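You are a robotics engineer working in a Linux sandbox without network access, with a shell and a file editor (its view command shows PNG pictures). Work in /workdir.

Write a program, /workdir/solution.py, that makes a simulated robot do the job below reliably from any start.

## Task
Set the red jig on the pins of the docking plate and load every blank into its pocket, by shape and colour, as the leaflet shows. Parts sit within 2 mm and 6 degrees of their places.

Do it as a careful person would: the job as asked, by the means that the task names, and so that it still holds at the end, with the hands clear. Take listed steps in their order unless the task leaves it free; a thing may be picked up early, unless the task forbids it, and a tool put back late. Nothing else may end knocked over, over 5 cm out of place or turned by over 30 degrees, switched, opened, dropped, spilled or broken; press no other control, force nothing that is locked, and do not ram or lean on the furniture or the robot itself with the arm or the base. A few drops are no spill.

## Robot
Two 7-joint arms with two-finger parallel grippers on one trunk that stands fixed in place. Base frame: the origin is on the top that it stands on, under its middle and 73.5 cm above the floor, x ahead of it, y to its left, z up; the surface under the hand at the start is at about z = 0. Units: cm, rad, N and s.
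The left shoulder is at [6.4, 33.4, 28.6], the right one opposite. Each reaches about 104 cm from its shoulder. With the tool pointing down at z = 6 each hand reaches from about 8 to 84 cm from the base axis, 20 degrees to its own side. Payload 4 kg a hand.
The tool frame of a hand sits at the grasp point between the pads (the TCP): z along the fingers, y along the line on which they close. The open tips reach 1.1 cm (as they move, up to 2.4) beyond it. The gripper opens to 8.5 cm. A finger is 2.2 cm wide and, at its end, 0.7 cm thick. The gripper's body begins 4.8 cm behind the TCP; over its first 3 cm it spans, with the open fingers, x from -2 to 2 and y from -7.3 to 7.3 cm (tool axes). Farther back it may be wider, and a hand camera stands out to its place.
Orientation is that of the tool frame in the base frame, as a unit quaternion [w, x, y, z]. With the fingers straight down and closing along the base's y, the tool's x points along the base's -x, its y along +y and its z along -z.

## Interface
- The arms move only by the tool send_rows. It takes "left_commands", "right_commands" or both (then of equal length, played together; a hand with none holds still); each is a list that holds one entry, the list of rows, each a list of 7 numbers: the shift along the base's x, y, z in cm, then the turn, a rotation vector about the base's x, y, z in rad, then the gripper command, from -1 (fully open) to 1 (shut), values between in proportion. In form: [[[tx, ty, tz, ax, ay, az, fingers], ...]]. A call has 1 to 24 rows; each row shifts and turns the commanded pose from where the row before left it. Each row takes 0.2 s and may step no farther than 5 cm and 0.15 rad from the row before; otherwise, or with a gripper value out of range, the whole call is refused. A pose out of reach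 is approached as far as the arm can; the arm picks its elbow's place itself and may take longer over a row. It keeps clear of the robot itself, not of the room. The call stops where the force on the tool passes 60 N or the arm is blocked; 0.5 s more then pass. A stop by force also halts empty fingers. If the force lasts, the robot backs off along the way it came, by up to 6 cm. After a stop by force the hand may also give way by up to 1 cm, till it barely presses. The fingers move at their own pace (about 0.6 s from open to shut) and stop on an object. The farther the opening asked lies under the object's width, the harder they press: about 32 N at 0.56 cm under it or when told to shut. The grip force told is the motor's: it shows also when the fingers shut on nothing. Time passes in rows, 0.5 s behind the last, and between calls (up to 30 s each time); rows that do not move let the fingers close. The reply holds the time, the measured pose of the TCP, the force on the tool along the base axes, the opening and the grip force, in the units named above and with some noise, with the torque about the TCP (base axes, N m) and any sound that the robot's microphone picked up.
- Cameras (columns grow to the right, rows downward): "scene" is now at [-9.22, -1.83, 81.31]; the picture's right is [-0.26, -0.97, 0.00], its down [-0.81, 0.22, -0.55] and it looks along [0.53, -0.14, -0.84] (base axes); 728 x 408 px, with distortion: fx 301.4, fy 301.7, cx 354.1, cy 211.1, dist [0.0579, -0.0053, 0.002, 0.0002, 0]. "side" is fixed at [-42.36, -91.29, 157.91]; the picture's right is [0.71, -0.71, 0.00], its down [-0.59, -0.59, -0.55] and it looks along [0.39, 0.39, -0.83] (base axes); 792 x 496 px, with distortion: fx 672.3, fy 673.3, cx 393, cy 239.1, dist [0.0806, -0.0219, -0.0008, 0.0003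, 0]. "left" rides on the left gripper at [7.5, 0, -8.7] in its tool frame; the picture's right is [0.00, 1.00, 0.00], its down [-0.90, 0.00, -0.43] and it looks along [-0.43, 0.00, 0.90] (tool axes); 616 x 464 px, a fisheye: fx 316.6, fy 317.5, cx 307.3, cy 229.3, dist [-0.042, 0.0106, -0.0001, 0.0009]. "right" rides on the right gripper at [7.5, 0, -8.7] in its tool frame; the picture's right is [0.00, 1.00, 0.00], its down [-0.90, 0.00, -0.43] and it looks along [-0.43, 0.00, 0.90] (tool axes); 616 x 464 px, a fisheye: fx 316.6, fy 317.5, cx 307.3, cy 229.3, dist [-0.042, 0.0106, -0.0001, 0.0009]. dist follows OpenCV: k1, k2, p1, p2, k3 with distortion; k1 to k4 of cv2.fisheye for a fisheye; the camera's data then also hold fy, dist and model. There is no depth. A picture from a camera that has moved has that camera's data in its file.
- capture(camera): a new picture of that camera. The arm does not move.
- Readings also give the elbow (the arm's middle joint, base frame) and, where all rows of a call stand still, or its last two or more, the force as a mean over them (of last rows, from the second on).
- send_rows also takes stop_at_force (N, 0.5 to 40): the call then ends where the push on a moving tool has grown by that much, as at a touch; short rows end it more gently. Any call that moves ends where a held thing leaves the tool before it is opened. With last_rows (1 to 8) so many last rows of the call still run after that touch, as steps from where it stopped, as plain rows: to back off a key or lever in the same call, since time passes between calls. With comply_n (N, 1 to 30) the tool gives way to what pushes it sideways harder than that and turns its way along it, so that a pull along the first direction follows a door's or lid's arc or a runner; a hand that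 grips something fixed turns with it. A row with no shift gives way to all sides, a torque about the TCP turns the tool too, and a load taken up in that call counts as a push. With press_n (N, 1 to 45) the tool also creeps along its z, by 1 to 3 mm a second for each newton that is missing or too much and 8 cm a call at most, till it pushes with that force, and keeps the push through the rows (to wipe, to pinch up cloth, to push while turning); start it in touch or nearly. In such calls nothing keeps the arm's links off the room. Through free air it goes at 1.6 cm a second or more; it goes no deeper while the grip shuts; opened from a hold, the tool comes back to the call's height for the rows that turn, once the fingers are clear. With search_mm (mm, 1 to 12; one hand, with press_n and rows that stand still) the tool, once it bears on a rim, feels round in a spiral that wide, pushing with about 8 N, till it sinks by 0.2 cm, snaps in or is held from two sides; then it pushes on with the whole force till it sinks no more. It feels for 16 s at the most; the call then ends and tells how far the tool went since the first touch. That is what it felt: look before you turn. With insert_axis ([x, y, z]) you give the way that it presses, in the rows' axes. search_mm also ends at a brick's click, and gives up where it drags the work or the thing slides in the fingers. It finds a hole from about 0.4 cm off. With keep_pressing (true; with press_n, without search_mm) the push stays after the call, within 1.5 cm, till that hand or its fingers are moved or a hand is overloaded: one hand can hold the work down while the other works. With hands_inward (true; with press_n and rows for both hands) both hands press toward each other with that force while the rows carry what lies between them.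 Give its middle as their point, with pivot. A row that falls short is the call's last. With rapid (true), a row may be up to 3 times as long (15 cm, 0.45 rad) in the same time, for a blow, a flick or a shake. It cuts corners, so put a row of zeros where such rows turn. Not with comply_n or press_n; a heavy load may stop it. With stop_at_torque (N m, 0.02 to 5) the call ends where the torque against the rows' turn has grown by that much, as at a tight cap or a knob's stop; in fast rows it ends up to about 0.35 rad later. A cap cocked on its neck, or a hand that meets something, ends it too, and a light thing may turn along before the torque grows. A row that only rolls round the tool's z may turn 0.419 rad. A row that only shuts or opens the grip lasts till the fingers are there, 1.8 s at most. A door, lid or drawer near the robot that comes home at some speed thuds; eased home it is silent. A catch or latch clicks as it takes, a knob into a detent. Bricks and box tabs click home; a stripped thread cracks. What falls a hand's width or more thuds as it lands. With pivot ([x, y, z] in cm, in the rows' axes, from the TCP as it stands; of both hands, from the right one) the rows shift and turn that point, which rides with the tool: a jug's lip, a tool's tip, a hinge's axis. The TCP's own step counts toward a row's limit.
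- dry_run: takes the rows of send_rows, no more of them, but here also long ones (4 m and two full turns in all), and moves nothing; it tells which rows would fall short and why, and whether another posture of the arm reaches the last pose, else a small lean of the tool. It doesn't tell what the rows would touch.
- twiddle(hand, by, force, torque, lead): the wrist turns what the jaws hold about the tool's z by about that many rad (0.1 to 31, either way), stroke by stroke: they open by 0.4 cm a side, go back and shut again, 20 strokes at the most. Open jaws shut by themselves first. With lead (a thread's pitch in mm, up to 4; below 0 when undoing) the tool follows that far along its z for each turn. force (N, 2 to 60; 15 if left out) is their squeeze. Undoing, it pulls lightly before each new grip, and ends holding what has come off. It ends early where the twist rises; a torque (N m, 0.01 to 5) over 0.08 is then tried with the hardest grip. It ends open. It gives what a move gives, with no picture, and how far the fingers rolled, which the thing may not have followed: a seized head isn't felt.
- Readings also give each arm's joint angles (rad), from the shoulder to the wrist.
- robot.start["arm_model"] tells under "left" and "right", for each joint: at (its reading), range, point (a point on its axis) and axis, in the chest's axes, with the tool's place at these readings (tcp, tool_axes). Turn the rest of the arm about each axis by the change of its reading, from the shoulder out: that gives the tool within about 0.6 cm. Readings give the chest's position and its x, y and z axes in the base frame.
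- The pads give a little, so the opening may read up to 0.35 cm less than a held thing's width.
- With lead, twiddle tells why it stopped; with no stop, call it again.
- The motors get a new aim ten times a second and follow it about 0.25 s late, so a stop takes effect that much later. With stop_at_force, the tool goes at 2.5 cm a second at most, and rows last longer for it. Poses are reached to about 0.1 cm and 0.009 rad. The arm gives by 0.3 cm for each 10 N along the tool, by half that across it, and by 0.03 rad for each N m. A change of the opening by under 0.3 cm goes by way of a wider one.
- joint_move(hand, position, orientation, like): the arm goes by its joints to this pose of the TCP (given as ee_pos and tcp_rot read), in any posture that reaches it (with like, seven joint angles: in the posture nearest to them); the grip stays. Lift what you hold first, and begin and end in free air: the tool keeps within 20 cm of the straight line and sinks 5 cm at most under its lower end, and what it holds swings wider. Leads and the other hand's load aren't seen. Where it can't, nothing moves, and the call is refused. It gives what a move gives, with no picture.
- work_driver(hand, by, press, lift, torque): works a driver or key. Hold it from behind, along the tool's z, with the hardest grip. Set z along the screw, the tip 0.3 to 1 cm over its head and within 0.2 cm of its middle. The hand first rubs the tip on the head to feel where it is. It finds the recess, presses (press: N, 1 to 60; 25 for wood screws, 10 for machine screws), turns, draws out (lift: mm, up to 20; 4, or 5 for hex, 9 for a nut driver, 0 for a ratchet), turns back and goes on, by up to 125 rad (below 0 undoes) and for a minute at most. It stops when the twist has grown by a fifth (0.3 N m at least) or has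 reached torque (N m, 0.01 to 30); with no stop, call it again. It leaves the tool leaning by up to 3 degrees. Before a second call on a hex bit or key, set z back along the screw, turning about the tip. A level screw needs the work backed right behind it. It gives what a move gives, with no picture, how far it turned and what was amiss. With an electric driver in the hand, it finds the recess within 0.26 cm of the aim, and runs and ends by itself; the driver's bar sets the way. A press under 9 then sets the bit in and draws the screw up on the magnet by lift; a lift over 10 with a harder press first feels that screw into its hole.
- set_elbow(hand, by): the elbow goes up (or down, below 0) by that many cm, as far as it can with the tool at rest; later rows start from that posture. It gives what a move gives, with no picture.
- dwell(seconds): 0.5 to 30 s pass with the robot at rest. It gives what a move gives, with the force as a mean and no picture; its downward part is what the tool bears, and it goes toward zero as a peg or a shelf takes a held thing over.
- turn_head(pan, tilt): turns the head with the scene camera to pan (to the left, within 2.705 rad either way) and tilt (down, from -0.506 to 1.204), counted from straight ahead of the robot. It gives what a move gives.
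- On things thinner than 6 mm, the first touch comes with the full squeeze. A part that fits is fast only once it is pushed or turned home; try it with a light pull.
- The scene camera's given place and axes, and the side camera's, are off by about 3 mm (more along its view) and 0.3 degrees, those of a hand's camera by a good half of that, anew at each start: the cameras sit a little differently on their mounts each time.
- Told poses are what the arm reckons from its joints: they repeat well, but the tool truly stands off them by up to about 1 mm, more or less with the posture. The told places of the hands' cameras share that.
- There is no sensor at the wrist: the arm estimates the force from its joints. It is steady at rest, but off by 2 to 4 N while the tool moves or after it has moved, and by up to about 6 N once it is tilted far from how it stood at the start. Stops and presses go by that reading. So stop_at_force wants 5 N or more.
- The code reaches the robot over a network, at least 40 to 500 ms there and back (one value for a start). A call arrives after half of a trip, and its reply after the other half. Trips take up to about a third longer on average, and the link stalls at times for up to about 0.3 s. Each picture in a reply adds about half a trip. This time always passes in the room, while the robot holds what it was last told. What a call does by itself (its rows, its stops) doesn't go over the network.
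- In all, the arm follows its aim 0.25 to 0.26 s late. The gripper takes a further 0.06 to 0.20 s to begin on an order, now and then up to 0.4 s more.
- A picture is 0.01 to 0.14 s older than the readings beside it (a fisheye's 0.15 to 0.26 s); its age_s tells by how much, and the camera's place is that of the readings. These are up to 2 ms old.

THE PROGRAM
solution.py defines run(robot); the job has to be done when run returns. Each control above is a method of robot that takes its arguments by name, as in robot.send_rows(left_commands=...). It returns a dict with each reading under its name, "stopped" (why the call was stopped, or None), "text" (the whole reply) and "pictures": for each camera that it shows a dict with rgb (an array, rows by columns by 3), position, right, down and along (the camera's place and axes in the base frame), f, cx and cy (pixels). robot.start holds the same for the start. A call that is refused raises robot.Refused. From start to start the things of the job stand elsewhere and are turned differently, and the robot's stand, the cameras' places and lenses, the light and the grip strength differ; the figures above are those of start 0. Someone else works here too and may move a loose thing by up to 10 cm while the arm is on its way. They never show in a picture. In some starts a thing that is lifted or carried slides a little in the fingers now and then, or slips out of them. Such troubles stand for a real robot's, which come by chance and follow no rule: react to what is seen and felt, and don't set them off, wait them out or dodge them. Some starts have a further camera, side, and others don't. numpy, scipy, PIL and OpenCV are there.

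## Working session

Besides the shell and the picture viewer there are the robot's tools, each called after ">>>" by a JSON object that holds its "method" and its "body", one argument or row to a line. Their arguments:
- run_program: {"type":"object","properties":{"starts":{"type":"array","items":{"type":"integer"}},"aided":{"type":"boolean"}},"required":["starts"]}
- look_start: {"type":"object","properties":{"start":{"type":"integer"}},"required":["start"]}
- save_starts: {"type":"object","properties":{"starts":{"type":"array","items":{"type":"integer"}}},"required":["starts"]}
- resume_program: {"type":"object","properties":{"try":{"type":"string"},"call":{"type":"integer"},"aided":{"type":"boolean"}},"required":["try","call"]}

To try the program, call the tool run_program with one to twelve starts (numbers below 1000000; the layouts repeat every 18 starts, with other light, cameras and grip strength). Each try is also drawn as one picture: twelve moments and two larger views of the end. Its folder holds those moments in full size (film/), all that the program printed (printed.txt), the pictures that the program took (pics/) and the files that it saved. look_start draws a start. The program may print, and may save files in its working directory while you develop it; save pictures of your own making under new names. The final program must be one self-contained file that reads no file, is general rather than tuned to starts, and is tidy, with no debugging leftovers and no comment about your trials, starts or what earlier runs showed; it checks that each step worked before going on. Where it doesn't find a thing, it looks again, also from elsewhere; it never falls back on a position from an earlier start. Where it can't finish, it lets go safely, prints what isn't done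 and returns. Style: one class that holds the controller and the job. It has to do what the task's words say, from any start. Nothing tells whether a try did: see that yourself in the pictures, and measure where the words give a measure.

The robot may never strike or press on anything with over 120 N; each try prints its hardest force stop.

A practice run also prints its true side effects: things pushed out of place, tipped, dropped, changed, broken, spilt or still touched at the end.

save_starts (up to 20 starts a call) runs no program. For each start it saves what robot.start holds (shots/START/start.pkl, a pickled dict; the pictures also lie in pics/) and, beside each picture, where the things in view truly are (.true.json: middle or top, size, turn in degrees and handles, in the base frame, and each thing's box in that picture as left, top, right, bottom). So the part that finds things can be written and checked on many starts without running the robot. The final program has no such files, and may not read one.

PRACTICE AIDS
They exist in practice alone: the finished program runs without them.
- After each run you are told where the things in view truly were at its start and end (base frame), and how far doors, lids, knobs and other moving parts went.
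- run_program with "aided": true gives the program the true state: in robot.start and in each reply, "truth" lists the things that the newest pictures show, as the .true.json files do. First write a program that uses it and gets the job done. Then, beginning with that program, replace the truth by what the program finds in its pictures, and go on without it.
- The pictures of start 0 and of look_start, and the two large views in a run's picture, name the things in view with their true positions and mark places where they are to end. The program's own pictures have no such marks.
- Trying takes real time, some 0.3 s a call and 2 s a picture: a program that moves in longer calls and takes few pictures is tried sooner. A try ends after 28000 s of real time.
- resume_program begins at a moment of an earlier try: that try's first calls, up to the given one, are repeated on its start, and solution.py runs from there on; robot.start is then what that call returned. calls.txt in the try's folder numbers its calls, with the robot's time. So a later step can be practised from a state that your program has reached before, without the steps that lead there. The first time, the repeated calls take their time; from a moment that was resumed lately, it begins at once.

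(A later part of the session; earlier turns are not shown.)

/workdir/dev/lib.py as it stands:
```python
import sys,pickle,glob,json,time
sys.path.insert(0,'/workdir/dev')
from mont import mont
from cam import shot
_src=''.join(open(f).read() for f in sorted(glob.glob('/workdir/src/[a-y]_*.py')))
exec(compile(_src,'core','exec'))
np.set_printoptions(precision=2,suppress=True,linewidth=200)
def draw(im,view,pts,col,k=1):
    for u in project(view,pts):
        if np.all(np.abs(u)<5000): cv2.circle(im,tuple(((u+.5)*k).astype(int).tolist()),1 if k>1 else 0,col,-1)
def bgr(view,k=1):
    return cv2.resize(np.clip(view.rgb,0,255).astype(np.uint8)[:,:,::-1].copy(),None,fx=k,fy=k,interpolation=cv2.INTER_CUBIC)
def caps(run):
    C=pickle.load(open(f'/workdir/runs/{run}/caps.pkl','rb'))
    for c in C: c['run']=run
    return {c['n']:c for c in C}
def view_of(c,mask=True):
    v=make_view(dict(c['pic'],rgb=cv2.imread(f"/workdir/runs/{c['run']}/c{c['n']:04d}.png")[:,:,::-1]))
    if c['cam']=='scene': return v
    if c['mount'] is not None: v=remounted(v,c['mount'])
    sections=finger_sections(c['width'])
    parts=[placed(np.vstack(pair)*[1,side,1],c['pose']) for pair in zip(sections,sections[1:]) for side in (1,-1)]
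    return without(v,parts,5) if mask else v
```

>>> {"method": "run_program", "body": {
  "starts": [7002,7003,7004,7005,7006,7007,7008,7009,7010,7011,7018,7019]
}}

```text
start 7002: the program ran to its end; ended at 607 s after 283 calls; force stops 0; side effects: none; picture: runs/038_start7002/film.png
truly, at the start (base frame, cm): red jig middle [29.3, 18.4, 1.7], turned -66.0 degrees; white name blank middle [44.4, -64.1, 0.7], turned -76.0 degrees; white name blank middle [15.7, -28.2, 0.7], turned -90.0 degrees; white name blank middle [59.8, -39.4, 0.7], turned 38.0 degrees; white name blank middle [34.5, -52.0, 0.7], turned 137.0 degrees; blue hexagon blank middle [51.3, -40.1, 0.7], turned 26.0 degrees; yellow hexagon blank middle [20.8, -65.5, 0.7], turned 95.0 degrees; yellow hexagon blank middle [18.1, -34.2, 0.7], turned -102.0 degrees; blue hexagon blank middle [44.8, -50.8, 0.7], turned 152.0 degrees; gold round blank middle [31.2, -44.1, 0.7], turned 131.0 degrees; black round blank middle [16.5, -42.4, 0.7], turned 142.0 degrees; gold round blank middle [30.1, -31.8, 0.7], turned -87.0 degrees; black round blank middle [26.9, -54.9, 0.7], turned 77.0 degrees; beech shield blank middle [39.2, -42.2, 0.7], turned -21.0 degrees; beech shield blank middle [11.2, -54.7, 0.7], turned -79.0 degrees; beech shield blank middle [32.3, -36.8, 0.7], turned 81.0 degrees
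truly, at the end (base frame, cm): red jig middle [36.0, -14.0, 2.5], turned -90.0 degrees; white name blank middle [44.2, -11.2, 1.9], turned -90.0 degrees; white name blank middle [44.2, -17.0, 1.9], turned 90.0 degrees; white name blank middle [44.2, -22.7, 1.9], turned 89.0 degrees; white name blank middle [44.2, -5.4, 1.9], turned -90.0 degrees; blue hexagon blank middle [39.6, -22.7, 1.9], turned 30.0 degrees; yellow hexagon blank middle [39.6, -11.2, 1.9], turned 150.0 degrees; yellow hexagon blank middle [39.6, -17.0, 1.9], turned 30.0 degrees; blue hexagon blank middle [39.7, -5.4, 1.9], turned -150.0 degrees; gold round blank middle [32.4, -5.4, 1.9], turned -168.0 degrees; black round blank middle [32.4, -22.7, 1.9], turned 173.0 degrees; gold round blank middle [32.4, -17.0, 1.9], turned -57.0 degrees; black round blank middle [32.4, -11.2, 1.9], turned 166.0 degrees; beech shield blank middle [27.8, -5.2, 1.9], turned 90.0 degrees; beech shield blank middle [27.8, -17.0, 1.9], turned -90.0 degrees; beech shield blank middle [27.8, -11.3, 1.9], turned -89.0 degrees
Trying again: the black piece slipped out of the fingers.
The jig is docked and loaded.

start 7003: the program ran to its end; ended at 492 s after 251 calls; force stops 0; side effects: none; picture: runs/038_start7003/film.png
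truly, at the start (base frame, cm): red jig middle [30.9, 37.0, 1.7], turned 41.0 degrees; white name blank middle [53.2, -31.1, 0.7], turned -4.0 degrees; white name blank middle [19.9, 5.4, 0.7], turned -179.0 degrees; white name blank middle [46.5, -18.2, 0.7], turned 37.0 degrees; white name blank middle [40.6, -29.4, 0.7], turned -105.0 degrees; blue hexagon blank middle [44.1, -9.7, 0.7], turned 114.0 degrees; yellow hexagon blank middle [38.9, -36.5, 0.7], turned -48.0 degrees; yellow hexagon blank middle [16.6, -11.6, 0.7], turned 129.0 degrees; blue hexagon blank middle [46.2, -28.5, 0.7], turned -52.0 degrees; gold round blank middle [31.3, -21.8, 0.7], turned -85.0 degrees; black round blank middle [25.2, -20.9, 0.7], turned -128.0 degrees; gold round blank middle [22.2, -11.3, 0.7], turned 77.0 degrees; black round blank middle [33.2, -27.3, 0.7], turned -136.0 degrees; beech shield blank middle [40.7, -21.3, 0.7], turned -74.0 degrees; beech shield blank middle [26.5, -35.3, 0.7], turned -2.0 degrees; beech shield blank middle [30.8, -15.1, 0.7], turned 58.0 degrees
truly, at the end (base frame, cm): red jig middle [36.0, 6.0, 2.5], turned -90.0 degrees; white name blank middle [44.2, 8.9, 1.9], turned -90.0 degrees; white name blank middle [44.2, 3.1, 1.9], turned 90.0 degrees; white name blank middle [44.2, -2.7, 1.9], turned 90.0 degrees; white name blank middle [44.2, 14.7, 1.9], turned -90.0 degrees; blue hexagon blank middle [39.6, -2.7, 1.9], turned 90.0 degrees; yellow hexagon blank middle [39.6, 8.9, 1.9], turned -90.0 degrees; yellow hexagon blank middle [39.6, 3.1, 1.9], turned -150.0 degrees; blue hexagon blank middle [39.7, 14.7, 1.9], turned 30.0 degrees; gold round blank middle [32.5, 14.7, 1.9], turned -55.0 degrees; black round blank middle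 [32.4, -2.6, 1.9], turned -157.0 degrees; gold round blank middle [32.4, 3.2, 1.9], turned 77.0 degrees; black round blank middle [32.4, 8.9, 1.9], turned -105.0 degrees; beech shield blank middle [27.9, 8.9, 1.9], turned -90.0 degrees; beech shield blank middle [27.8, 3.0, 1.9], turned -90.0 degrees; beech shield blank middle [27.9, 14.9, 1.9], turned 90.0 degrees
The jig is docked and loaded.

start 7004: the program ran to its end; ended at 624 s after 302 calls; force stops 0; side effects: none; picture: runs/038_start7004/film.png
truly, at the start (base frame, cm): red jig middle [28.0, 34.8, 1.7], turned -178.0 degrees; white name blank middle [46.3, -40.3, 0.7], turned -100.0 degrees; white name blank middle [21.3, -5.8, 0.7], turned 158.0 degrees; white name blank middle [52.0, -17.8, 0.7], turned -97.0 degrees; white name blank middle [45.9, -29.9, 0.7], turned -115.0 degrees; blue hexagon blank middle [49.4, -9.2, 0.7], turned 137.0 degrees; yellow hexagon blank middle [33.1, -39.5, 0.7], turned 38.0 degrees; yellow hexagon blank middle [18.7, -23.2, 0.7], turned 169.0 degrees; blue hexagon blank middle [63.6, -24.2, 0.7], turned 22.0 degrees; gold round blank middle [28.9, -17.4, 0.7], turned 112.0 degrees; black round blank middle [24.8, -24.0, 0.7], turned -102.0 degrees; gold round blank middle [37.1, -12.7, 0.7], turned 25.0 degrees; black round blank middle [32.6, -25.0, 0.7], turned -55.0 degrees; beech shield blank middle [40.0, -25.7, 0.7], turned -80.0 degrees; beech shield blank middle [15.3, -30.0, 0.7], turned 81.0 degrees; beech shield blank middle [30.7, -11.6, 0.7], turned -39.0 degrees
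truly, at the end (base frame, cm): red jig middle [36.0, 6.0, 2.5], turned -90.0 degrees; white name blank middle [44.2, -2.7, 1.9], turned 90.0 degrees; white name blank middle [44.2, 3.1, 1.9], turned 90.0 degrees; white name blank middle [44.2, 8.9, 1.9], turned -90.0 degrees; white name blank middle [44.3, 14.7, 1.9], turned -90.0 degrees; blue hexagon blank middle [39.6, -2.7, 1.9], turned 30.0 degrees; yellow hexagon blank middle [39.6, 8.9, 1.9], turned 90.0 degrees; yellow hexagon blank middle [39.7, 3.1, 1.9], turned -90.0 degrees; blue hexagon blank middle [39.6, 14.7, 1.9], turned 90.0 degrees; gold round blank middle [32.4, 3.1, 1.9], turned 142.0 degrees; black round blank middle [32.4, -2.7, 1.9], turned -132.0 degrees; gold round blank middle [32.5, 14.7, 1.9], turned 54.0 degrees; black round blank middle [32.5, 8.9, 1.9], turned -26.0 degrees; beech shield blank middle [27.9, 14.8, 1.9], turned 90.0 degrees; beech shield blank middle [27.9, 3.0, 1.9], turned -90.0 degrees; beech shield blank middle [27.8, 8.8, 1.9], turned -90.0 degrees
Trying again: the beech piece slipped out of the fingers.
The jig is docked and loaded.

start 7005: the program ran to its end; ended at 591 s after 277 calls; force stops 0; side effects: none; picture: runs/038_start7005/film.png
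truly, at the start (base frame, cm): red jig middle [36.0, 35.1, 1.7], turned 76.0 degrees; white name blank middle [45.2, -38.8, 0.7], turned 61.0 degrees; white name blank middle [13.2, 1.3, 0.7], turned 47.0 degrees; white name blank middle [51.8, -21.2, 0.7], turned 154.0 degrees; white name blank middle [31.6, -31.6, 0.7], turned -128.0 degrees; blue hexagon blank middle [44.7, -13.6, 0.7], turned 148.0 degrees; yellow hexagon blank middle [34.0, -39.6, 0.7], turned -14.0 degrees; yellow hexagon blank middle [19.9, -16.7, 0.7], turned -124.0 degrees; blue hexagon blank middle [45.5, -22.1, 0.7], turned 47.0 degrees; gold round blank middle [28.1, -19.1, 0.7], turned 92.0 degrees; black round blank middle [25.9, -26.2, 0.7], turned -130.0 degrees; gold round blank middle [21.0, -2.9, 0.7], turned -162.0 degrees; black round blank middle [25.9, -33.4, 0.7], turned -28.0 degrees; beech shield blank middle [33.3, -25.7, 0.7], turned -137.0 degrees; beech shield blank middle [15.3, -33.8, 0.7], turned -61.0 degrees; beech shield blank middle [30.3, -11.8, 0.7], turned -41.0 degrees
truly, at the end (base frame, cm): red jig middle [36.0, 6.0, 2.5], turned -90.0 degrees; white name blank middle [44.3, 3.1, 1.9], turned 90.0 degrees; white name blank middle [44.2, 8.9, 1.9], turned -90.0 degrees; white name blank middle [44.2, 14.7, 1.9], turned -90.0 degrees; white name blank middle [44.2, -2.7, 1.9], turned 90.0 degrees; blue hexagon blank middle [39.6, -2.7, 1.9], turned 150.0 degrees; yellow hexagon blank middle [39.7, 8.9, 1.9], turned 30.0 degrees; yellow hexagon blank middle [39.7, 3.1, 1.9], turned -30.0 degrees; blue hexagon blank middle [39.7, 14.7, 1.9], turned 90.0 degrees; gold round blank middle [32.4, 3.1, 1.9], turned 121.0 degrees; black round blank middle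 [32.4, 8.9, 1.9], turned -130.0 degrees; gold round blank middle [32.5, 14.7, 1.9], turned -162.0 degrees; black round blank middle [32.4, -2.7, 1.9], turned 5.0 degrees; beech shield blank middle [27.9, 8.8, 1.9], turned -90.0 degrees; beech shield blank middle [27.9, 3.0, 1.9], turned -90.0 degrees; beech shield blank middle [27.9, 14.8, 1.9], turned 90.0 degrees
The jig is docked and loaded.

start 7006: the program ran to its end; ended at 585 s after 256 calls; force stops 0; side effects: none; picture: runs/038_start7006/film.png
truly, at the start (base frame, cm): red jig middle [29.7, 41.4, 1.7], turned 73.0 degrees; white name blank middle [46.8, -33.0, 0.7], turned 96.0 degrees; white name blank middle [13.2, 6.1, 0.7], turned -55.0 degrees; white name blank middle [36.0, -5.4, 0.7], turned -46.0 degrees; white name blank middle [27.6, -17.7, 0.7], turned -45.0 degrees; blue hexagon blank middle [50.8, -10.3, 0.7], turned 73.0 degrees; yellow hexagon blank middle [36.9, -29.9, 0.7], turned 169.0 degrees; yellow hexagon blank middle [23.2, -4.9, 0.7], turned -177.0 degrees; blue hexagon blank middle [49.2, -22.3, 0.7], turned 13.0 degrees; gold round blank middle [30.4, -12.4, 0.7], turned -88.0 degrees; black round blank middle [13.9, -8.9, 0.7], turned 115.0 degrees; gold round blank middle [14.9, -2.2, 0.7], turned 124.0 degrees; black round blank middle [36.3, -23.4, 0.7], turned 165.0 degrees; beech shield blank middle [40.2, -16.9, 0.7], turned -146.0 degrees; beech shield blank middle [18.5, -30.4, 0.7], turned 18.0 degrees; beech shield blank middle [50.1, -1.2, 0.7], turned 55.0 degrees
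truly, at the end (base frame, cm): red jig middle [36.0, 11.0, 2.5], turned -90.0 degrees; white name blank middle [44.2, 14.0, 1.9], turned -90.0 degrees; white name blank middle [44.2, 19.7, 1.9], turned -90.0 degrees; white name blank middle [44.2, 2.3, 1.9], turned 90.0 degrees; white name blank middle [44.2, 8.1, 1.9], turned 90.0 degrees; blue hexagon blank middle [39.6, 2.4, 1.9], turned 150.0 degrees; yellow hexagon blank middle [39.6, 13.9, 1.9], turned -150.0 degrees; yellow hexagon blank middle [39.6, 8.2, 1.9], turned 90.0 degrees; blue hexagon blank middle [39.6, 19.8, 1.9], turned 90.0 degrees; gold round blank middle [32.4, 19.7, 1.9], turned -58.0 degrees; black round blank middle [32.4, 2.4, 1.9], turned 85.0 degrees; gold round blank middle [32.3, 8.2, 1.9], turned 124.0 degrees; black round blank middle [32.4, 13.9, 1.9], turned -165.0 degrees; beech shield blank middle [27.8, 19.8, 1.9], turned 90.0 degrees; beech shield blank middle [27.8, 8.0, 1.9], turned -90.0 degrees; beech shield blank middle [27.8, 13.8, 1.9], turned -90.0 degrees
The jig is docked and loaded.

start 7007: the program ran to its end; ended at 617 s after 264 calls; force stops 0; side effects: none; picture: runs/038_start7007/film.png
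truly, at the start (base frame, cm): red jig middle [32.7, 38.6, 1.7], turned 130.0 degrees; white name blank middle [37.4, -37.7, 0.7], turned -11.0 degrees; white name blank middle [35.5, -15.1, 0.7], turned -178.0 degrees; white name blank middle [59.9, -17.9, 0.7], turned -104.0 degrees; white name blank middle [29.5, -17.0, 0.7], turned -99.0 degrees; blue hexagon blank middle [48.6, -19.6, 0.7], turned 116.0 degrees; yellow hexagon blank middle [30.8, -35.7, 0.7], turned -150.0 degrees; yellow hexagon blank middle [15.7, -10.8, 0.7], turned -127.0 degrees; blue hexagon blank middle [42.6, -28.3, 0.7], turned 39.0 degrees; gold round blank middle [21.7, -10.5, 0.7], turned -98.0 degrees; black round blank middle [23.8, -31.9, 0.7], turned 23.0 degrees; gold round blank middle [31.8, -9.8, 0.7], turned -101.0 degrees; black round blank middle [30.3, -24.2, 0.7], turned 139.0 degrees; beech shield blank middle [42.5, -21.9, 0.7], turned -121.0 degrees; beech shield blank middle [16.2, -33.7, 0.7], turned 0.0 degrees; beech shield blank middle [44.9, -13.6, 0.7], turned -75.0 degrees
truly, at the end (base frame, cm): red jig middle [36.0, 6.0, 2.5], turned -90.0 degrees; white name blank middle [44.2, 3.1, 1.9], turned 90.0 degrees; white name blank middle [44.2, 8.9, 1.9], turned -90.0 degrees; white name blank middle [44.2, -2.7, 1.9], turned 90.0 degrees; white name blank middle [44.3, 14.7, 1.9], turned -90.0 degrees; blue hexagon blank middle [39.7, -2.7, 1.9], turned 90.0 degrees; yellow hexagon blank middle [39.7, 8.9, 1.9], turned 150.0 degrees; yellow hexagon blank middle [39.6, 3.1, 1.9], turned -30.0 degrees; blue hexagon blank middle [39.7, 14.7, 1.9], turned 90.0 degrees; gold round blank middle [32.4, 14.7, 1.9], turned -98.0 degrees; black round blank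 middle [32.5, -2.7, 1.9], turned 23.0 degrees; gold round blank middle [32.4, 3.1, 1.9], turned -11.0 degrees; black round blank middle [32.4, 8.9, 1.9], turned 169.0 degrees; beech shield blank middle [27.8, 8.8, 1.9], turned -91.0 degrees; beech shield blank middle [27.8, 2.9, 1.9], turned -90.0 degrees; beech shield blank middle [27.9, 14.8, 1.9], turned 90.0 degrees
The jig is docked and loaded.

start 7008: the program ran to its end; ended at 454 s after 254 calls; force stops 0; side effects: none; picture: runs/038_start7008/film.png
truly, at the start (base frame, cm): red jig middle [37.9, 37.3, 1.7], turned 77.0 degrees; white name blank middle [47.4, -38.2, 0.7], turned 46.0 degrees; white name blank middle [20.1, -7.2, 0.7], turned 164.0 degrees; white name blank middle [34.3, -21.9, 0.7], turned 79.0 degrees; white name blank middle [34.7, -28.6, 0.7], turned -87.0 degrees; blue hexagon blank middle [44.3, -10.4, 0.7], turned 35.0 degrees; yellow hexagon blank middle [37.2, -34.2, 0.7], turned 145.0 degrees; yellow hexagon blank middle [32.2, -9.8, 0.7], turned -74.0 degrees; blue hexagon blank middle [45.4, -28.7, 0.7], turned -5.0 degrees; gold round blank middle [27.2, -28.2, 0.7], turned -30.0 degrees; black round blank middle [5.5, -19.3, 0.7], turned -108.0 degrees; gold round blank middle [18.5, 0.1, 0.7], turned -133.0 degrees; black round blank middle [29.1, -33.3, 0.7], turned 9.0 degrees; beech shield blank middle [41.4, -22.7, 0.7], turned -123.0 degrees; beech shield blank middle [23.0, -40.9, 0.7], turned -20.0 degrees; beech shield blank middle [28.8, -18.7, 0.7], turned 132.0 degrees
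truly, at the end (base frame, cm): red jig middle [36.0, 6.0, 2.5], turned -90.0 degrees; white name blank middle [44.2, 8.9, 1.9], turned -90.0 degrees; white name blank middle [44.1, -2.7, 1.9], turned 90.0 degrees; white name blank middle [44.2, 3.1, 1.9], turned 90.0 degrees; white name blank middle [44.3, 14.8, 1.9], turned -90.0 degrees; blue hexagon blank middle [39.6, 14.7, 1.9], turned 90.0 degrees; yellow hexagon blank middle [39.6, 8.9, 1.9], turned -151.0 degrees; yellow hexagon blank middle [39.6, 3.1, 1.9], turned -30.0 degrees; blue hexagon blank middle [39.6, -2.7, 1.9], turned 30.0 degrees; gold round blank middle [32.4, 3.1, 1.9], turned -31.0 degrees; black round blank middle [32.4, -2.6, 1.9], turned 162.0 degrees; gold round blank middle [32.4, 14.7, 1.9], turned -133.0 degrees; black round blank middle [32.4, 9.0, 1.9], turned 40.0 degrees; beech shield blank middle [27.8, 8.9, 1.9], turned -90.0 degrees; beech shield blank middle [27.7, 3.1, 1.9], turned -90.0 degrees; beech shield blank middle [27.9, 14.8, 1.9], turned 90.0 degrees
Trying again: the grip on the white piece missed.
The jig is docked and loaded.

start 7009: the program ran to its end; ended at 1174 s after 501 calls; force stops 0; side effects: none; picture: runs/038_start7009/film.png
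truly, at the start (base frame, cm): red jig middle [38.6, 50.5, 1.7], turned -127.0 degrees; white name blank middle [50.0, -27.3, 0.7], turned -174.0 degrees; white name blank middle [21.2, -1.9, 0.7], turned -88.0 degrees; white name blank middle [59.3, -16.7, 0.7], turned -1.0 degrees; white name blank middle [46.6, -18.4, 0.7], turned 0.0 degrees; blue hexagon blank middle [51.5, -9.9, 0.7], turned -21.0 degrees; yellow hexagon blank middle [39.0, -40.6, 0.7], turned -91.0 degrees; yellow hexagon blank middle [12.0, -8.2, 0.7], turned 111.0 degrees; blue hexagon blank middle [51.3, -37.3, 0.7], turned 60.0 degrees; gold round blank middle [19.4, -7.7, 0.7], turned -169.0 degrees; black round blank middle [21.2, -29.3, 0.7], turned -167.0 degrees; gold round blank middle [33.3, -9.6, 0.7], turned -44.0 degrees; black round blank middle [32.1, -30.7, 0.7], turned 42.0 degrees; beech shield blank middle [28.1, -25.3, 0.7], turned -85.0 degrees; beech shield blank middle [32.1, -38.1, 0.7], turned -11.0 degrees; beech shield blank middle [35.0, -16.3, 0.7], turned 90.0 degrees
truly, at the end (base frame, cm): red jig middle [36.0, 6.0, 2.5], turned -90.0 degrees; white name blank middle [44.2, 14.7, 1.9], turned -90.0 degrees; white name blank middle [44.1, -2.7, 1.9], turned 89.0 degrees; white name blank middle [44.2, 3.1, 1.9], turned 90.0 degrees; white name blank middle [44.2, 8.8, 1.9], turned -90.0 degrees; blue hexagon blank middle [39.5, -2.7, 1.9], turned 30.0 degrees; yellow hexagon blank middle [39.6, 8.8, 1.9], turned 30.0 degrees; yellow hexagon blank middle [39.5, 3.1, 1.9], turned 90.0 degrees; blue hexagon blank middle [39.5, 14.7, 1.9], turned 90.0 degrees; gold round blank middle [32.4, 14.7, 1.9], turned -169.0 degrees; black round blank middle [32.4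, -2.7, 1.9], turned -168.0 degrees; gold round blank middle [32.3, 3.1, 1.9], turned 46.0 degrees; black round blank middle [32.4, 8.8, 1.9], turned 42.0 degrees; beech shield blank middle [27.8, 8.7, 1.9], turned -90.0 degrees; beech shield blank middle [27.8, 3.0, 1.9], turned -90.0 degrees; beech shield blank middle [27.8, 14.7, 1.9], turned 89.0 degrees
Trying again: the white piece slipped out of the fingers.
Trying again: the grip on the white piece missed.
Giving this up for now: no white piece that a hand can take was found.
The jig is docked and loaded.

start 7010: the program ran to its end; ended at 687 s after 337 calls; force stops 0; side effects: none; picture: runs/038_start7010/film.png
truly, at the start (base frame, cm): red jig middle [40.1, 47.0, 1.7], turned -88.0 degrees; white name blank middle [34.5, -25.1, 0.7], turned -45.0 degrees; white name blank middle [28.2, -13.8, 0.7], turned 42.0 degrees; white name blank middle [50.7, -16.5, 0.7], turned 120.0 degrees; white name blank middle [45.5, -26.7, 0.7], turned -8.0 degrees; blue hexagon blank middle [51.1, 3.4, 0.7], turned 23.0 degrees; yellow hexagon blank middle [37.4, -33.9, 0.7], turned -135.0 degrees; yellow hexagon blank middle [21.5, -20.9, 0.7], turned 36.0 degrees; blue hexagon blank middle [44.4, -20.6, 0.7], turned -112.0 degrees; gold round blank middle [28.7, -20.4, 0.7], turned -71.0 degrees; black round blank middle [14.9, -14.0, 0.7], turned 88.0 degrees; gold round blank middle [27.3, -8.0, 0.7], turned -87.0 degrees; black round blank middle [34.5, -17.2, 0.7], turned 168.0 degrees; beech shield blank middle [34.0, -7.8, 0.7], turned 20.0 degrees; beech shield blank middle [14.7, -37.4, 0.7], turned -92.0 degrees; beech shield blank middle [40.8, -9.4, 0.7], turned -67.0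 degrees
truly, at the end (base frame, cm): red jig middle [36.0, 11.0, 2.5], turned -90.0 degrees; white name blank middle [44.2, 13.8, 1.9], turned -90.0 degrees; white name blank middle [44.2, 19.6, 1.9], turned -90.0 degrees; white name blank middle [44.2, 8.1, 1.9], turned 90.0 degrees; white name blank middle [44.2, 2.3, 1.9], turned 90.0 degrees; blue hexagon blank middle [39.5, 2.2, 1.9], turned 30.0 degrees; yellow hexagon blank middle [39.6, 13.8, 1.9], turned -90.0 degrees; yellow hexagon blank middle [39.5, 8.0, 1.9], turned 150.0 degrees; blue hexagon blank middle [39.6, 19.6, 1.9], turned -30.0 degrees; gold round blank middle [32.4, 8.0, 1.9], turned -42.0 degrees; black round blank middle [32.4, 2.2, 1.9], turned 73.0 degrees; gold round blank middle [32.4, 19.6, 1.9], turned -87.0 degrees; black round blank middle [32.3, 13.9, 1.9], turned -162.0 degrees; beech shield blank middle [27.8, 19.8, 1.9], turned 90.0 degrees; beech shield blank middle [27.8, 8.0, 1.9], turned -90.0 degrees; beech shield blank middle [27.8, 13.8, 1.9], turned -90.0 degrees
Trying again: the white piece slipped out of the fingers.
Trying again: the white piece slipped out of the fingers.
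Trying again: the black piece slipped out of the fingers.
The jig is docked and loaded.

start 7011: the program ran to its end; ended at 689 s after 328 calls; force stops 0; side effects: none; picture: runs/038_start7011/film.png
truly, at the start (base frame, cm): red jig middle [24.0, 8.8, 1.7], turned -62.0 degrees; white name blank middle [31.3, -71.8, 0.7], turned -97.0 degrees; white name blank middle [0.6, -40.7, 0.7], turned -59.0 degrees; white name blank middle [39.2, -46.6, 0.7], turned -87.0 degrees; white name blank middle [29.1, -62.2, 0.7], turned -142.0 degrees; blue hexagon blank middle [33.5, -43.6, 0.7], turned -82.0 degrees; yellow hexagon blank middle [3.1, -66.2, 0.7], turned -86.0 degrees; yellow hexagon blank middle [6.4, -53.0, 0.7], turned -37.0 degrees; blue hexagon blank middle [37.0, -60.0, 0.7], turned 132.0 degrees; gold round blank middle [19.5, -55.2, 0.7], turned 160.0 degrees; black round blank middle [13.5, -63.9, 0.7], turned -24.0 degrees; gold round blank middle [12.1, -27.6, 0.7], turned 0.0 degrees; black round blank middle [13.4, -58.4, 0.7], turned -125.0 degrees; beech shield blank middle [16.0, -42.2, 0.7], turned -138.0 degrees; beech shield blank middle [22.5, -71.6, 0.7], turned 83.0 degrees; beech shield blank middle [40.1, -41.4, 0.7], turned 9.0 degrees
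truly, at the end (base frame, cm): red jig middle [26.0, -24.0, 2.5], turned -90.0 degrees; white name blank middle [34.3, -27.0, 1.9], turned 90.0 degrees; white name blank middle [34.3, -32.7, 1.9], turned 90.0 degrees; white name blank middle [34.2, -21.1, 1.9], turned -90.0 degrees; white name blank middle [34.3, -15.3, 1.9], turned -90.0 degrees; blue hexagon blank middle [29.7, -15.3, 1.9], turned 31.0 degrees; yellow hexagon blank middle [29.6, -21.1, 1.9], turned -30.0 degrees; yellow hexagon blank middle [29.7, -27.0, 1.9], turned 30.0 degrees; blue hexagon blank middle [29.6, -32.7, 1.9], turned -150.0 degrees; gold round blank middle [22.4, -15.3, 1.9], turned -110.0 degrees; black round blank middle [22.4, -21.1, 1.9], turned 66.0 degrees; gold round blank middle [22.4, -26.9, 1.9], turned 0.0 degrees; black round blank middle [22.5, -32.8, 1.9], turned -35.0 degrees; beech shield blank middle [17.8, -27.1, 1.9], turned -90.0 degrees; beech shield blank middle [17.9, -15.3, 1.9], turned 90.0 degrees; beech shield blank middle [17.8, -21.2, 1.9], turned -90.0 degrees
The jig is docked and loaded.

start 7018: the program ran to its end; ended at 506 s after 265 calls; force stops 0; side effects: none; picture: runs/038_start7018/film.png
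truly, at the start (base frame, cm): red jig middle [30.0, 47.7, 1.7], turned 177.0 degrees; white name blank middle [42.6, -38.8, 0.7], turned 6.0 degrees; white name blank middle [7.5, -3.2, 0.7], turned -97.0 degrees; white name blank middle [52.3, -23.1, 0.7], turned -58.0 degrees; white name blank middle [41.1, -28.8, 0.7], turned -137.0 degrees; blue hexagon blank middle [50.5, -2.9, 0.7], turned 50.0 degrees; yellow hexagon blank middle [29.5, -30.1, 0.7], turned 83.0 degrees; yellow hexagon blank middle [22.0, -13.8, 0.7], turned -143.0 degrees; blue hexagon blank middle [62.4, -25.2, 0.7], turned -93.0 degrees; gold round blank middle [33.6, -22.9, 0.7], turned -156.0 degrees; black round blank middle [15.2, -15.6, 0.7], turned -87.0 degrees; gold round blank middle [29.1, -13.8, 0.7], turned -83.0 degrees; black round blank middle [44.8, -17.8, 0.7], turned -101.0 degrees; beech shield blank middle [43.7, -22.9, 0.7], turned 22.0 degrees; beech shield blank middle [20.8, -23.2, 0.7], turned -177.0 degrees; beech shield blank middle [34.7, -9.9, 0.7], turned 45.0 degrees
truly, at the end (base frame, cm): red jig middle [36.0, 6.0, 2.5], turned -90.0 degrees; white name blank middle [44.2, 3.2, 1.9], turned 90.0 degrees; white name blank middle [44.1, -2.7, 1.9], turned 90.0 degrees; white name blank middle [44.2, 8.9, 1.9], turned -90.0 degrees; white name blank middle [44.2, 14.7, 1.9], turned -90.0 degrees; blue hexagon blank middle [39.7, 14.7, 1.9], turned 30.0 degrees; yellow hexagon blank middle [39.7, 3.1, 1.9], turned -150.0 degrees; yellow hexagon blank middle [39.6, 8.9, 1.9], turned -90.0 degrees; blue hexagon blank middle [39.6, -2.7, 1.9], turned -90.0 degrees; gold round blank middle [32.4, 3.1, 1.9], turned -125.0 degrees; black round blank middle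 [32.4, -2.7, 1.9], turned -117.0 degrees; gold round blank middle [32.4, 14.7, 1.9], turned -53.0 degrees; black round blank middle [32.4, 8.9, 1.9], turned -130.0 degrees; beech shield blank middle [27.8, 14.9, 1.9], turned 90.0 degrees; beech shield blank middle [27.9, 8.9, 1.9], turned -90.0 degrees; beech shield blank middle [27.8, 3.0, 1.9], turned -90.0 degrees
The jig is docked and loaded.

start 7019: the program ran to its end; ended at 593 s after 280 calls; force stops 0; side effects: none; picture: runs/038_start7019/film.png
truly, at the start (base frame, cm): red jig middle [29.6, 35.3, 1.7], turned 171.0 degrees; white name blank middle [42.0, -39.3, 0.7], turned 176.0 degrees; white name blank middle [13.4, -8.9, 0.7], turned 77.0 degrees; white name blank middle [60.0, -21.9, 0.7], turned -15.0 degrees; white name blank middle [48.2, -23.0, 0.7], turned -175.0 degrees; blue hexagon blank middle [48.5, -17.1, 0.7], turned -78.0 degrees; yellow hexagon blank middle [37.9, -27.6, 0.7], turned -51.0 degrees; yellow hexagon blank middle [15.1, -15.7, 0.7], turned -38.0 degrees; blue hexagon blank middle [53.9, -16.6, 0.7], turned 30.0 degrees; gold round blank middle [31.1, -22.6, 0.7], turned -64.0 degrees; black round blank middle [9.7, -25.2, 0.7], turned 52.0 degrees; gold round blank middle [31.9, -16.6, 0.7], turned 88.0 degrees; black round blank middle [22.6, -32.9, 0.7], turned 101.0 degrees; beech shield blank middle [42.0, -19.2, 0.7], turned -130.0 degrees; beech shield blank middle [26.9, -43.8, 0.7], turned 166.0 degrees; beech shield blank middle [35.9, -11.1, 0.7], turned -112.0 degrees
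truly, at the end (base frame, cm): red jig middle [36.0, 6.0, 2.5], turned -90.0 degrees; white name blank middle [44.3, 14.7, 1.9], turned -90.0 degrees; white name blank middle [44.2, 3.1, 1.9], turned 90.0 degrees; white name blank middle [44.2, -2.7, 1.9], turned 90.0 degrees; white name blank middle [44.3, 8.9, 1.9], turned -90.0 degrees; blue hexagon blank middle [39.7, 14.7, 1.9], turned 30.0 degrees; yellow hexagon blank middle [39.6, 8.8, 1.9], turned -30.0 degrees; yellow hexagon blank middle [39.7, 3.1, 1.9], turned 30.0 degrees; blue hexagon blank middle [39.6, -2.7, 1.9], turned -30.0 degrees; gold round blank middle [32.4, 3.1, 1.9], turned -34.0 degrees; black round blank middle [32.5, -2.7, 1.9], turned -99.0 degrees; gold round blank middle [32.5, 14.6, 1.9], turned 108.0 degrees; black round blank middle [32.4, 8.9, 1.9], turned 100.0 degrees; beech shield blank middle [27.9, 14.8, 1.9], turned 90.0 degrees; beech shield blank middle [27.9, 3.0, 1.9], turned -90.0 degrees; beech shield blank middle [27.9, 8.8, 1.9], turned -90.0 degrees
Trying again: the gold piece slipped out of the fingers.
The jig is docked and loaded.
```

```bash
cd /workdir && cat dev/caps.py; cat dev/fin.py; ls runs/038_start7009 runs/038_start7009/pics | head -30; awk '{printf "%s:%s ", $1, substr($4,1,3)}' runs/038_start7009/calls.txt | cut -c1-3000
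```

```text
import sys,glob,cv2,numpy as np,json
run,lo,hi=sys.argv[1],int(sys.argv[2]),int(sys.argv[3])
L=[l.split() for l in open(f'runs/{run}/calls.txt')]
caps=[int(l[0]) for l in L if l[-1]=='capture']
m=dict(zip(caps,sorted(f for f in glob.glob(f'runs/{run}/pics/*.png') if '/000_' not in f)))
ims=[]
for c in [c for c in m if lo<=c<=hi]:
    im=cv2.resize(cv2.imread(m[c]),(462,348),interpolation=cv2.INTER_AREA); cv2.putText(im,str(c),(10,30),0,1,(0,255,255),2); ims.append(im)
while len(ims)%4: ims.append(ims[0]*0)
cv2.imwrite(sys.argv[4],np.vstack([np.hstack(ims[i:i+4]) for i in range(0,len(ims),4)]))
"""Views of a run without the logging wrapper."""
from lib import *
def pics(run):
    Lc=[l.split() for l in open(f'/workdir/runs/{run}/calls.txt')]
    c=[int(l[0]) for l in Lc if l[-1]=='capture']
    return dict(zip(c,sorted(f for f in glob.glob(f'/workdir/runs/{run}/pics/*.png') if '/000_' not in f)))
def raw(f):
    return make_view(dict(json.load(open(f[:-4]+'.json')),rgb=cv2.imread(f)[:,:,::-1]))
_c=shot
_v0=raw('/workdir/start0/pics/000_left.png'); _h0=pose_of(37.61,-0.6,24.19-TIP,0)
def hand_of(v):
    A=v.axes.T@_v0.axes@axes_of(_h0)
    return pose_from(v.place-A@(axes_of(_h0).T@(_v0.place-_h0[:3])),A)
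def masked(f,width,mount=np.zeros(6)):
    v=raw(f); p=hand_of(v); s=finger_sections(width)
    parts=[placed(np.vstack(pair)*[1,side,1],p) for pair in zip(s,s[1:]) for side in (1,-1)]
    return without(remounted(v,mount),parts,5)
def job_of(run,plate,leaflet=None):
    P=pics(run); J=JigLoader(SimpleNamespace(start={})); J.plate=plate; J.leaflet=leaflet
    J.jig=SimpleNamespace(kind='jig',pose=raised(plate,1.0))
    V=[masked(f,8.5) for f in P.values() if 'right' in f][:3]
    fit=J.fit_jig(V,J.jig.pose,[0.5,0.5,0,0.03,0,0],(12,8,5,3,2,2),mount_freedom=np.repeat([0.25,0.006],3))
    J.jig.pose=fit.pose; J.mount=fit.mount
    return J,P
runs/038_start7009:
calls.txt
film
film.png
pics
printed.txt
solution.py

runs/038_start7009/pics:
000_left.json
000_left.png
000_right.json
000_right.png
000_scene.json
000_scene.png
000_side.json
000_side.png
015_left.json
015_left.png
019_left.json
019_left.png
023_left.json
023_left.png
027_left.json
027_left.png
033_left.json
033_left.png
037_left.json
037_left.png
045_left.json
1:set 2:dry 3:sen 4:sen 5:sen 6:joi 7:dry 8:sen 9:sen 10:cap 11:dry 12:sen 13:cap 14:dry 15:sen 16:cap 17:dry 18:sen 19:cap 20:set 21:dry 22:sen 23:sen 24:cap 25:dry 26:sen 27:cap 28:dry 29:sen 30:sen 31:sen 32:sen 33:cap 34:sen 35:sen 36:sen 37:cap 38:set 39:dry 40:sen 41:joi 42:dry 43:sen 44:cap 45:dry 46:sen 47:cap 48:set 49:dry 50:sen 51:cap 52:set 53:dry 54:sen 55:cap 56:dry 57:sen 58:cap 59:dry 60:sen 61:sen 62:sen 63:cap 64:sen 65:sen 66:sen 67:cap 68:dry 69:sen 70:cap 71:dry 72:sen 73:sen 74:sen 75:cap 76:sen 77:sen 78:sen 79:cap 80:set 81:dry 82:sen 83:sen 84:cap 85:set 86:dry 87:sen 88:sen 89:sen 90:sen 91:sen 92:sen 93:dry 94:sen 95:cap 96:dry 97:sen 98:cap 99:dry 100:sen 101:cap 102:dry 103:sen 104:cap 105:dry 106:sen 107:sen 108:sen 109:sen 110:dry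 111:sen 112:cap 113:dry 114:sen 115:cap 116:dry 117:sen 118:cap 119:set 120:dry 121:sen 122:cap 123:dry 124:sen 125:sen 126:sen 127:cap 128:sen 129:sen 130:sen 131:cap 132:dry 133:sen 134:cap 135:dry 136:sen 137:cap 138:dry 139:sen 140:cap 141:dry 142:sen 143:cap 144:dry 145:sen 146:dry 147:sen 148:cap 149:dry 150:sen 151:cap 152:dry 153:sen 154:cap 155:dry 156:sen 157:cap 158:dry 159:sen 160:cap 161:dry 162:sen 163:dry 164:sen 165:cap 166:dry 167:sen 168:cap 169:dry 170:sen 171:cap 172:dry 173:sen 174:cap 175:dry 176:sen 177:cap 178:dry 179:sen 180:sen 181:cap 182:dry 183:sen 184:cap 185:dry 186:sen 187:dry 188:sen 189:cap 190:dry 191:sen 192:cap 193:dry 194:sen 195:cap 196:dry 197:sen 198:cap 199:sen 200:sen 201:dry 202:sen 203:sen 204:cap 205:set 206:dry 207:sen 208:cap 209:dry 210:sen 211:cap 212:dry 213:sen 214:sen 215:cap 216:set 217:dry 218:sen 219:sen 220:sen 221:dry 222:sen 223:sen 224:cap 225:dry 226:sen 227:cap 228:set 229:dry 230:sen 231:cap 232:dry 233:sen 234:cap 235:set 236:dry 237:sen 238:cap 239:sen 240:joi 241:sen 242:joi 243:sen 244:joi 245:dry 246:sen 247:sen 248:cap 249:set 250:dry 251:sen 252:sen 253:joi 254:sen 255:joi 256:sen 257:joi 258:sen 259:joi 260:dry 261:sen 262:sen 263:cap 264:set 265:dry 266:sen 267:cap 268:dry 269:sen 270:cap 271:dry 272:sen 273:sen 274:joi 275:sen 276:joi 277:sen 278:joi 279:dry 280:sen 281:cap 282:dry 283:sen 284:cap 285:dry 286:sen 287:dry 288:sen 289:cap 290:dry 291:sen 292:cap 293:dry 294:sen 295:cap 296:set 297:dry 298:sen 299:cap 300:set 301:dry 302:sen 303:cap 304:dry 305:sen 306:cap 307:dry 308:sen 309:cap 310:dry 311:sen 312:cap 313:set 314:dry 315:sen 316:sen 317:sen 318:cap 319:sen 320:sen 321:sen 322:cap 323:dry 324:sen 325:cap 326:dry 327:sen 328:sen 329:sen 330:cap 331:sen 332:sen 333:sen 334:cap 335:dry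 336:sen 337:cap 338:dry 339:sen 340:sen 341:sen 342:cap 343:sen 344:sen 345:sen 346:sen 347:sen 348:cap 349:dry 350:sen 351:cap 352:dry 353:sen 354:sen 355:sen 356:cap 357:sen 358:sen 359:sen 360:cap 361:dry 362:sen 363:cap 364:dry 365:sen 366:sen 367:sen 368:cap 369:sen 370:sen 371:sen 372:cap 373:dry 374:sen 375:cap 376:dry 377:sen 378:sen 379:sen 380:cap 381:sen 382:sen 383:sen 384:cap 385:dry 386:sen 387:cap 388:dry 389:
```

View /workdir/runs/038_start7009/film.png

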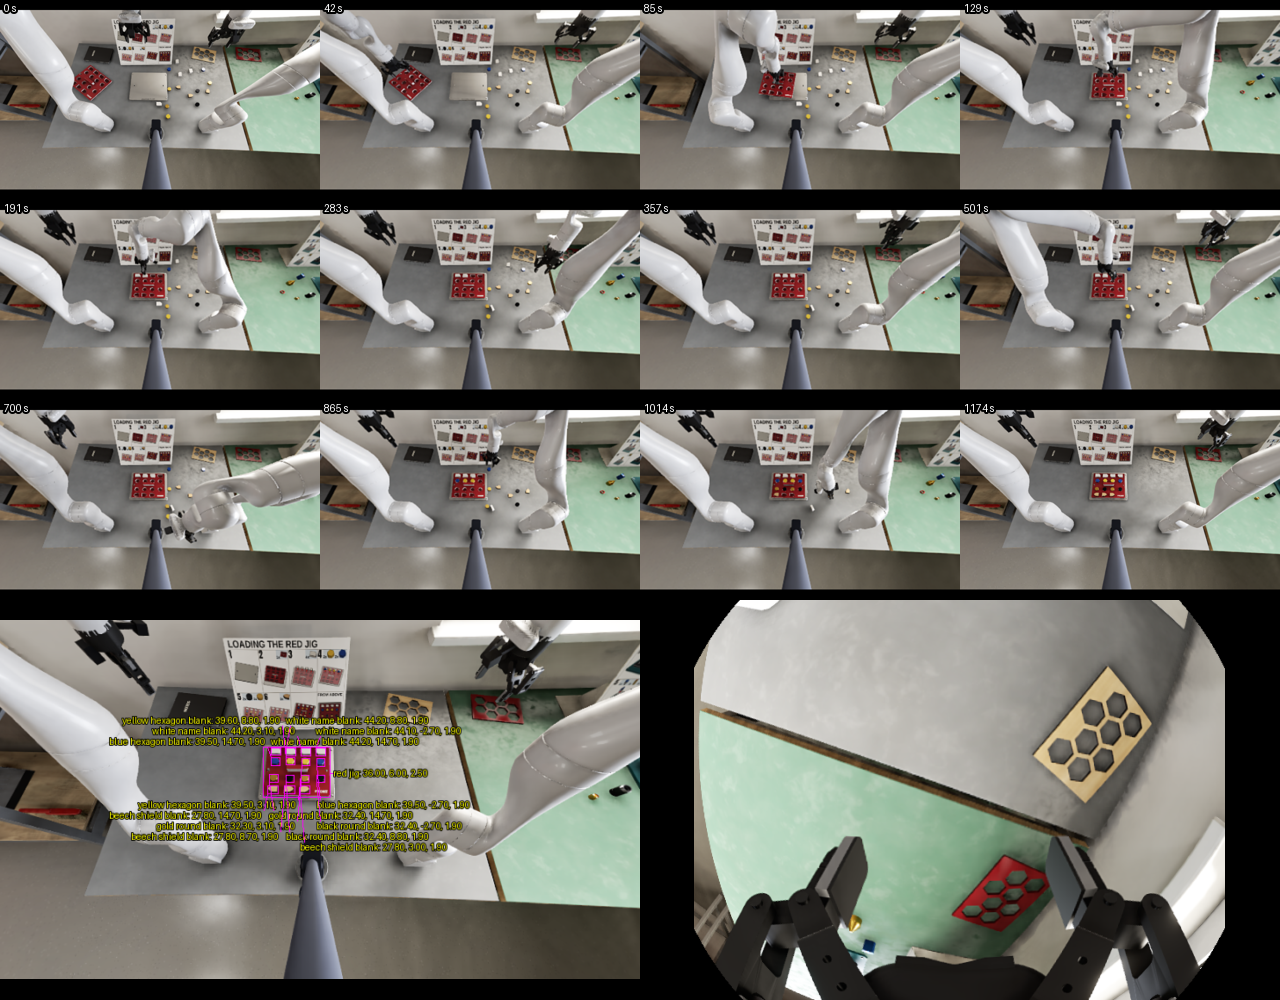

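```bash
cd /workdir && python dev/caps.py 038_start7009 84 134 /tmp/a.png
```

```text
(no output)
```

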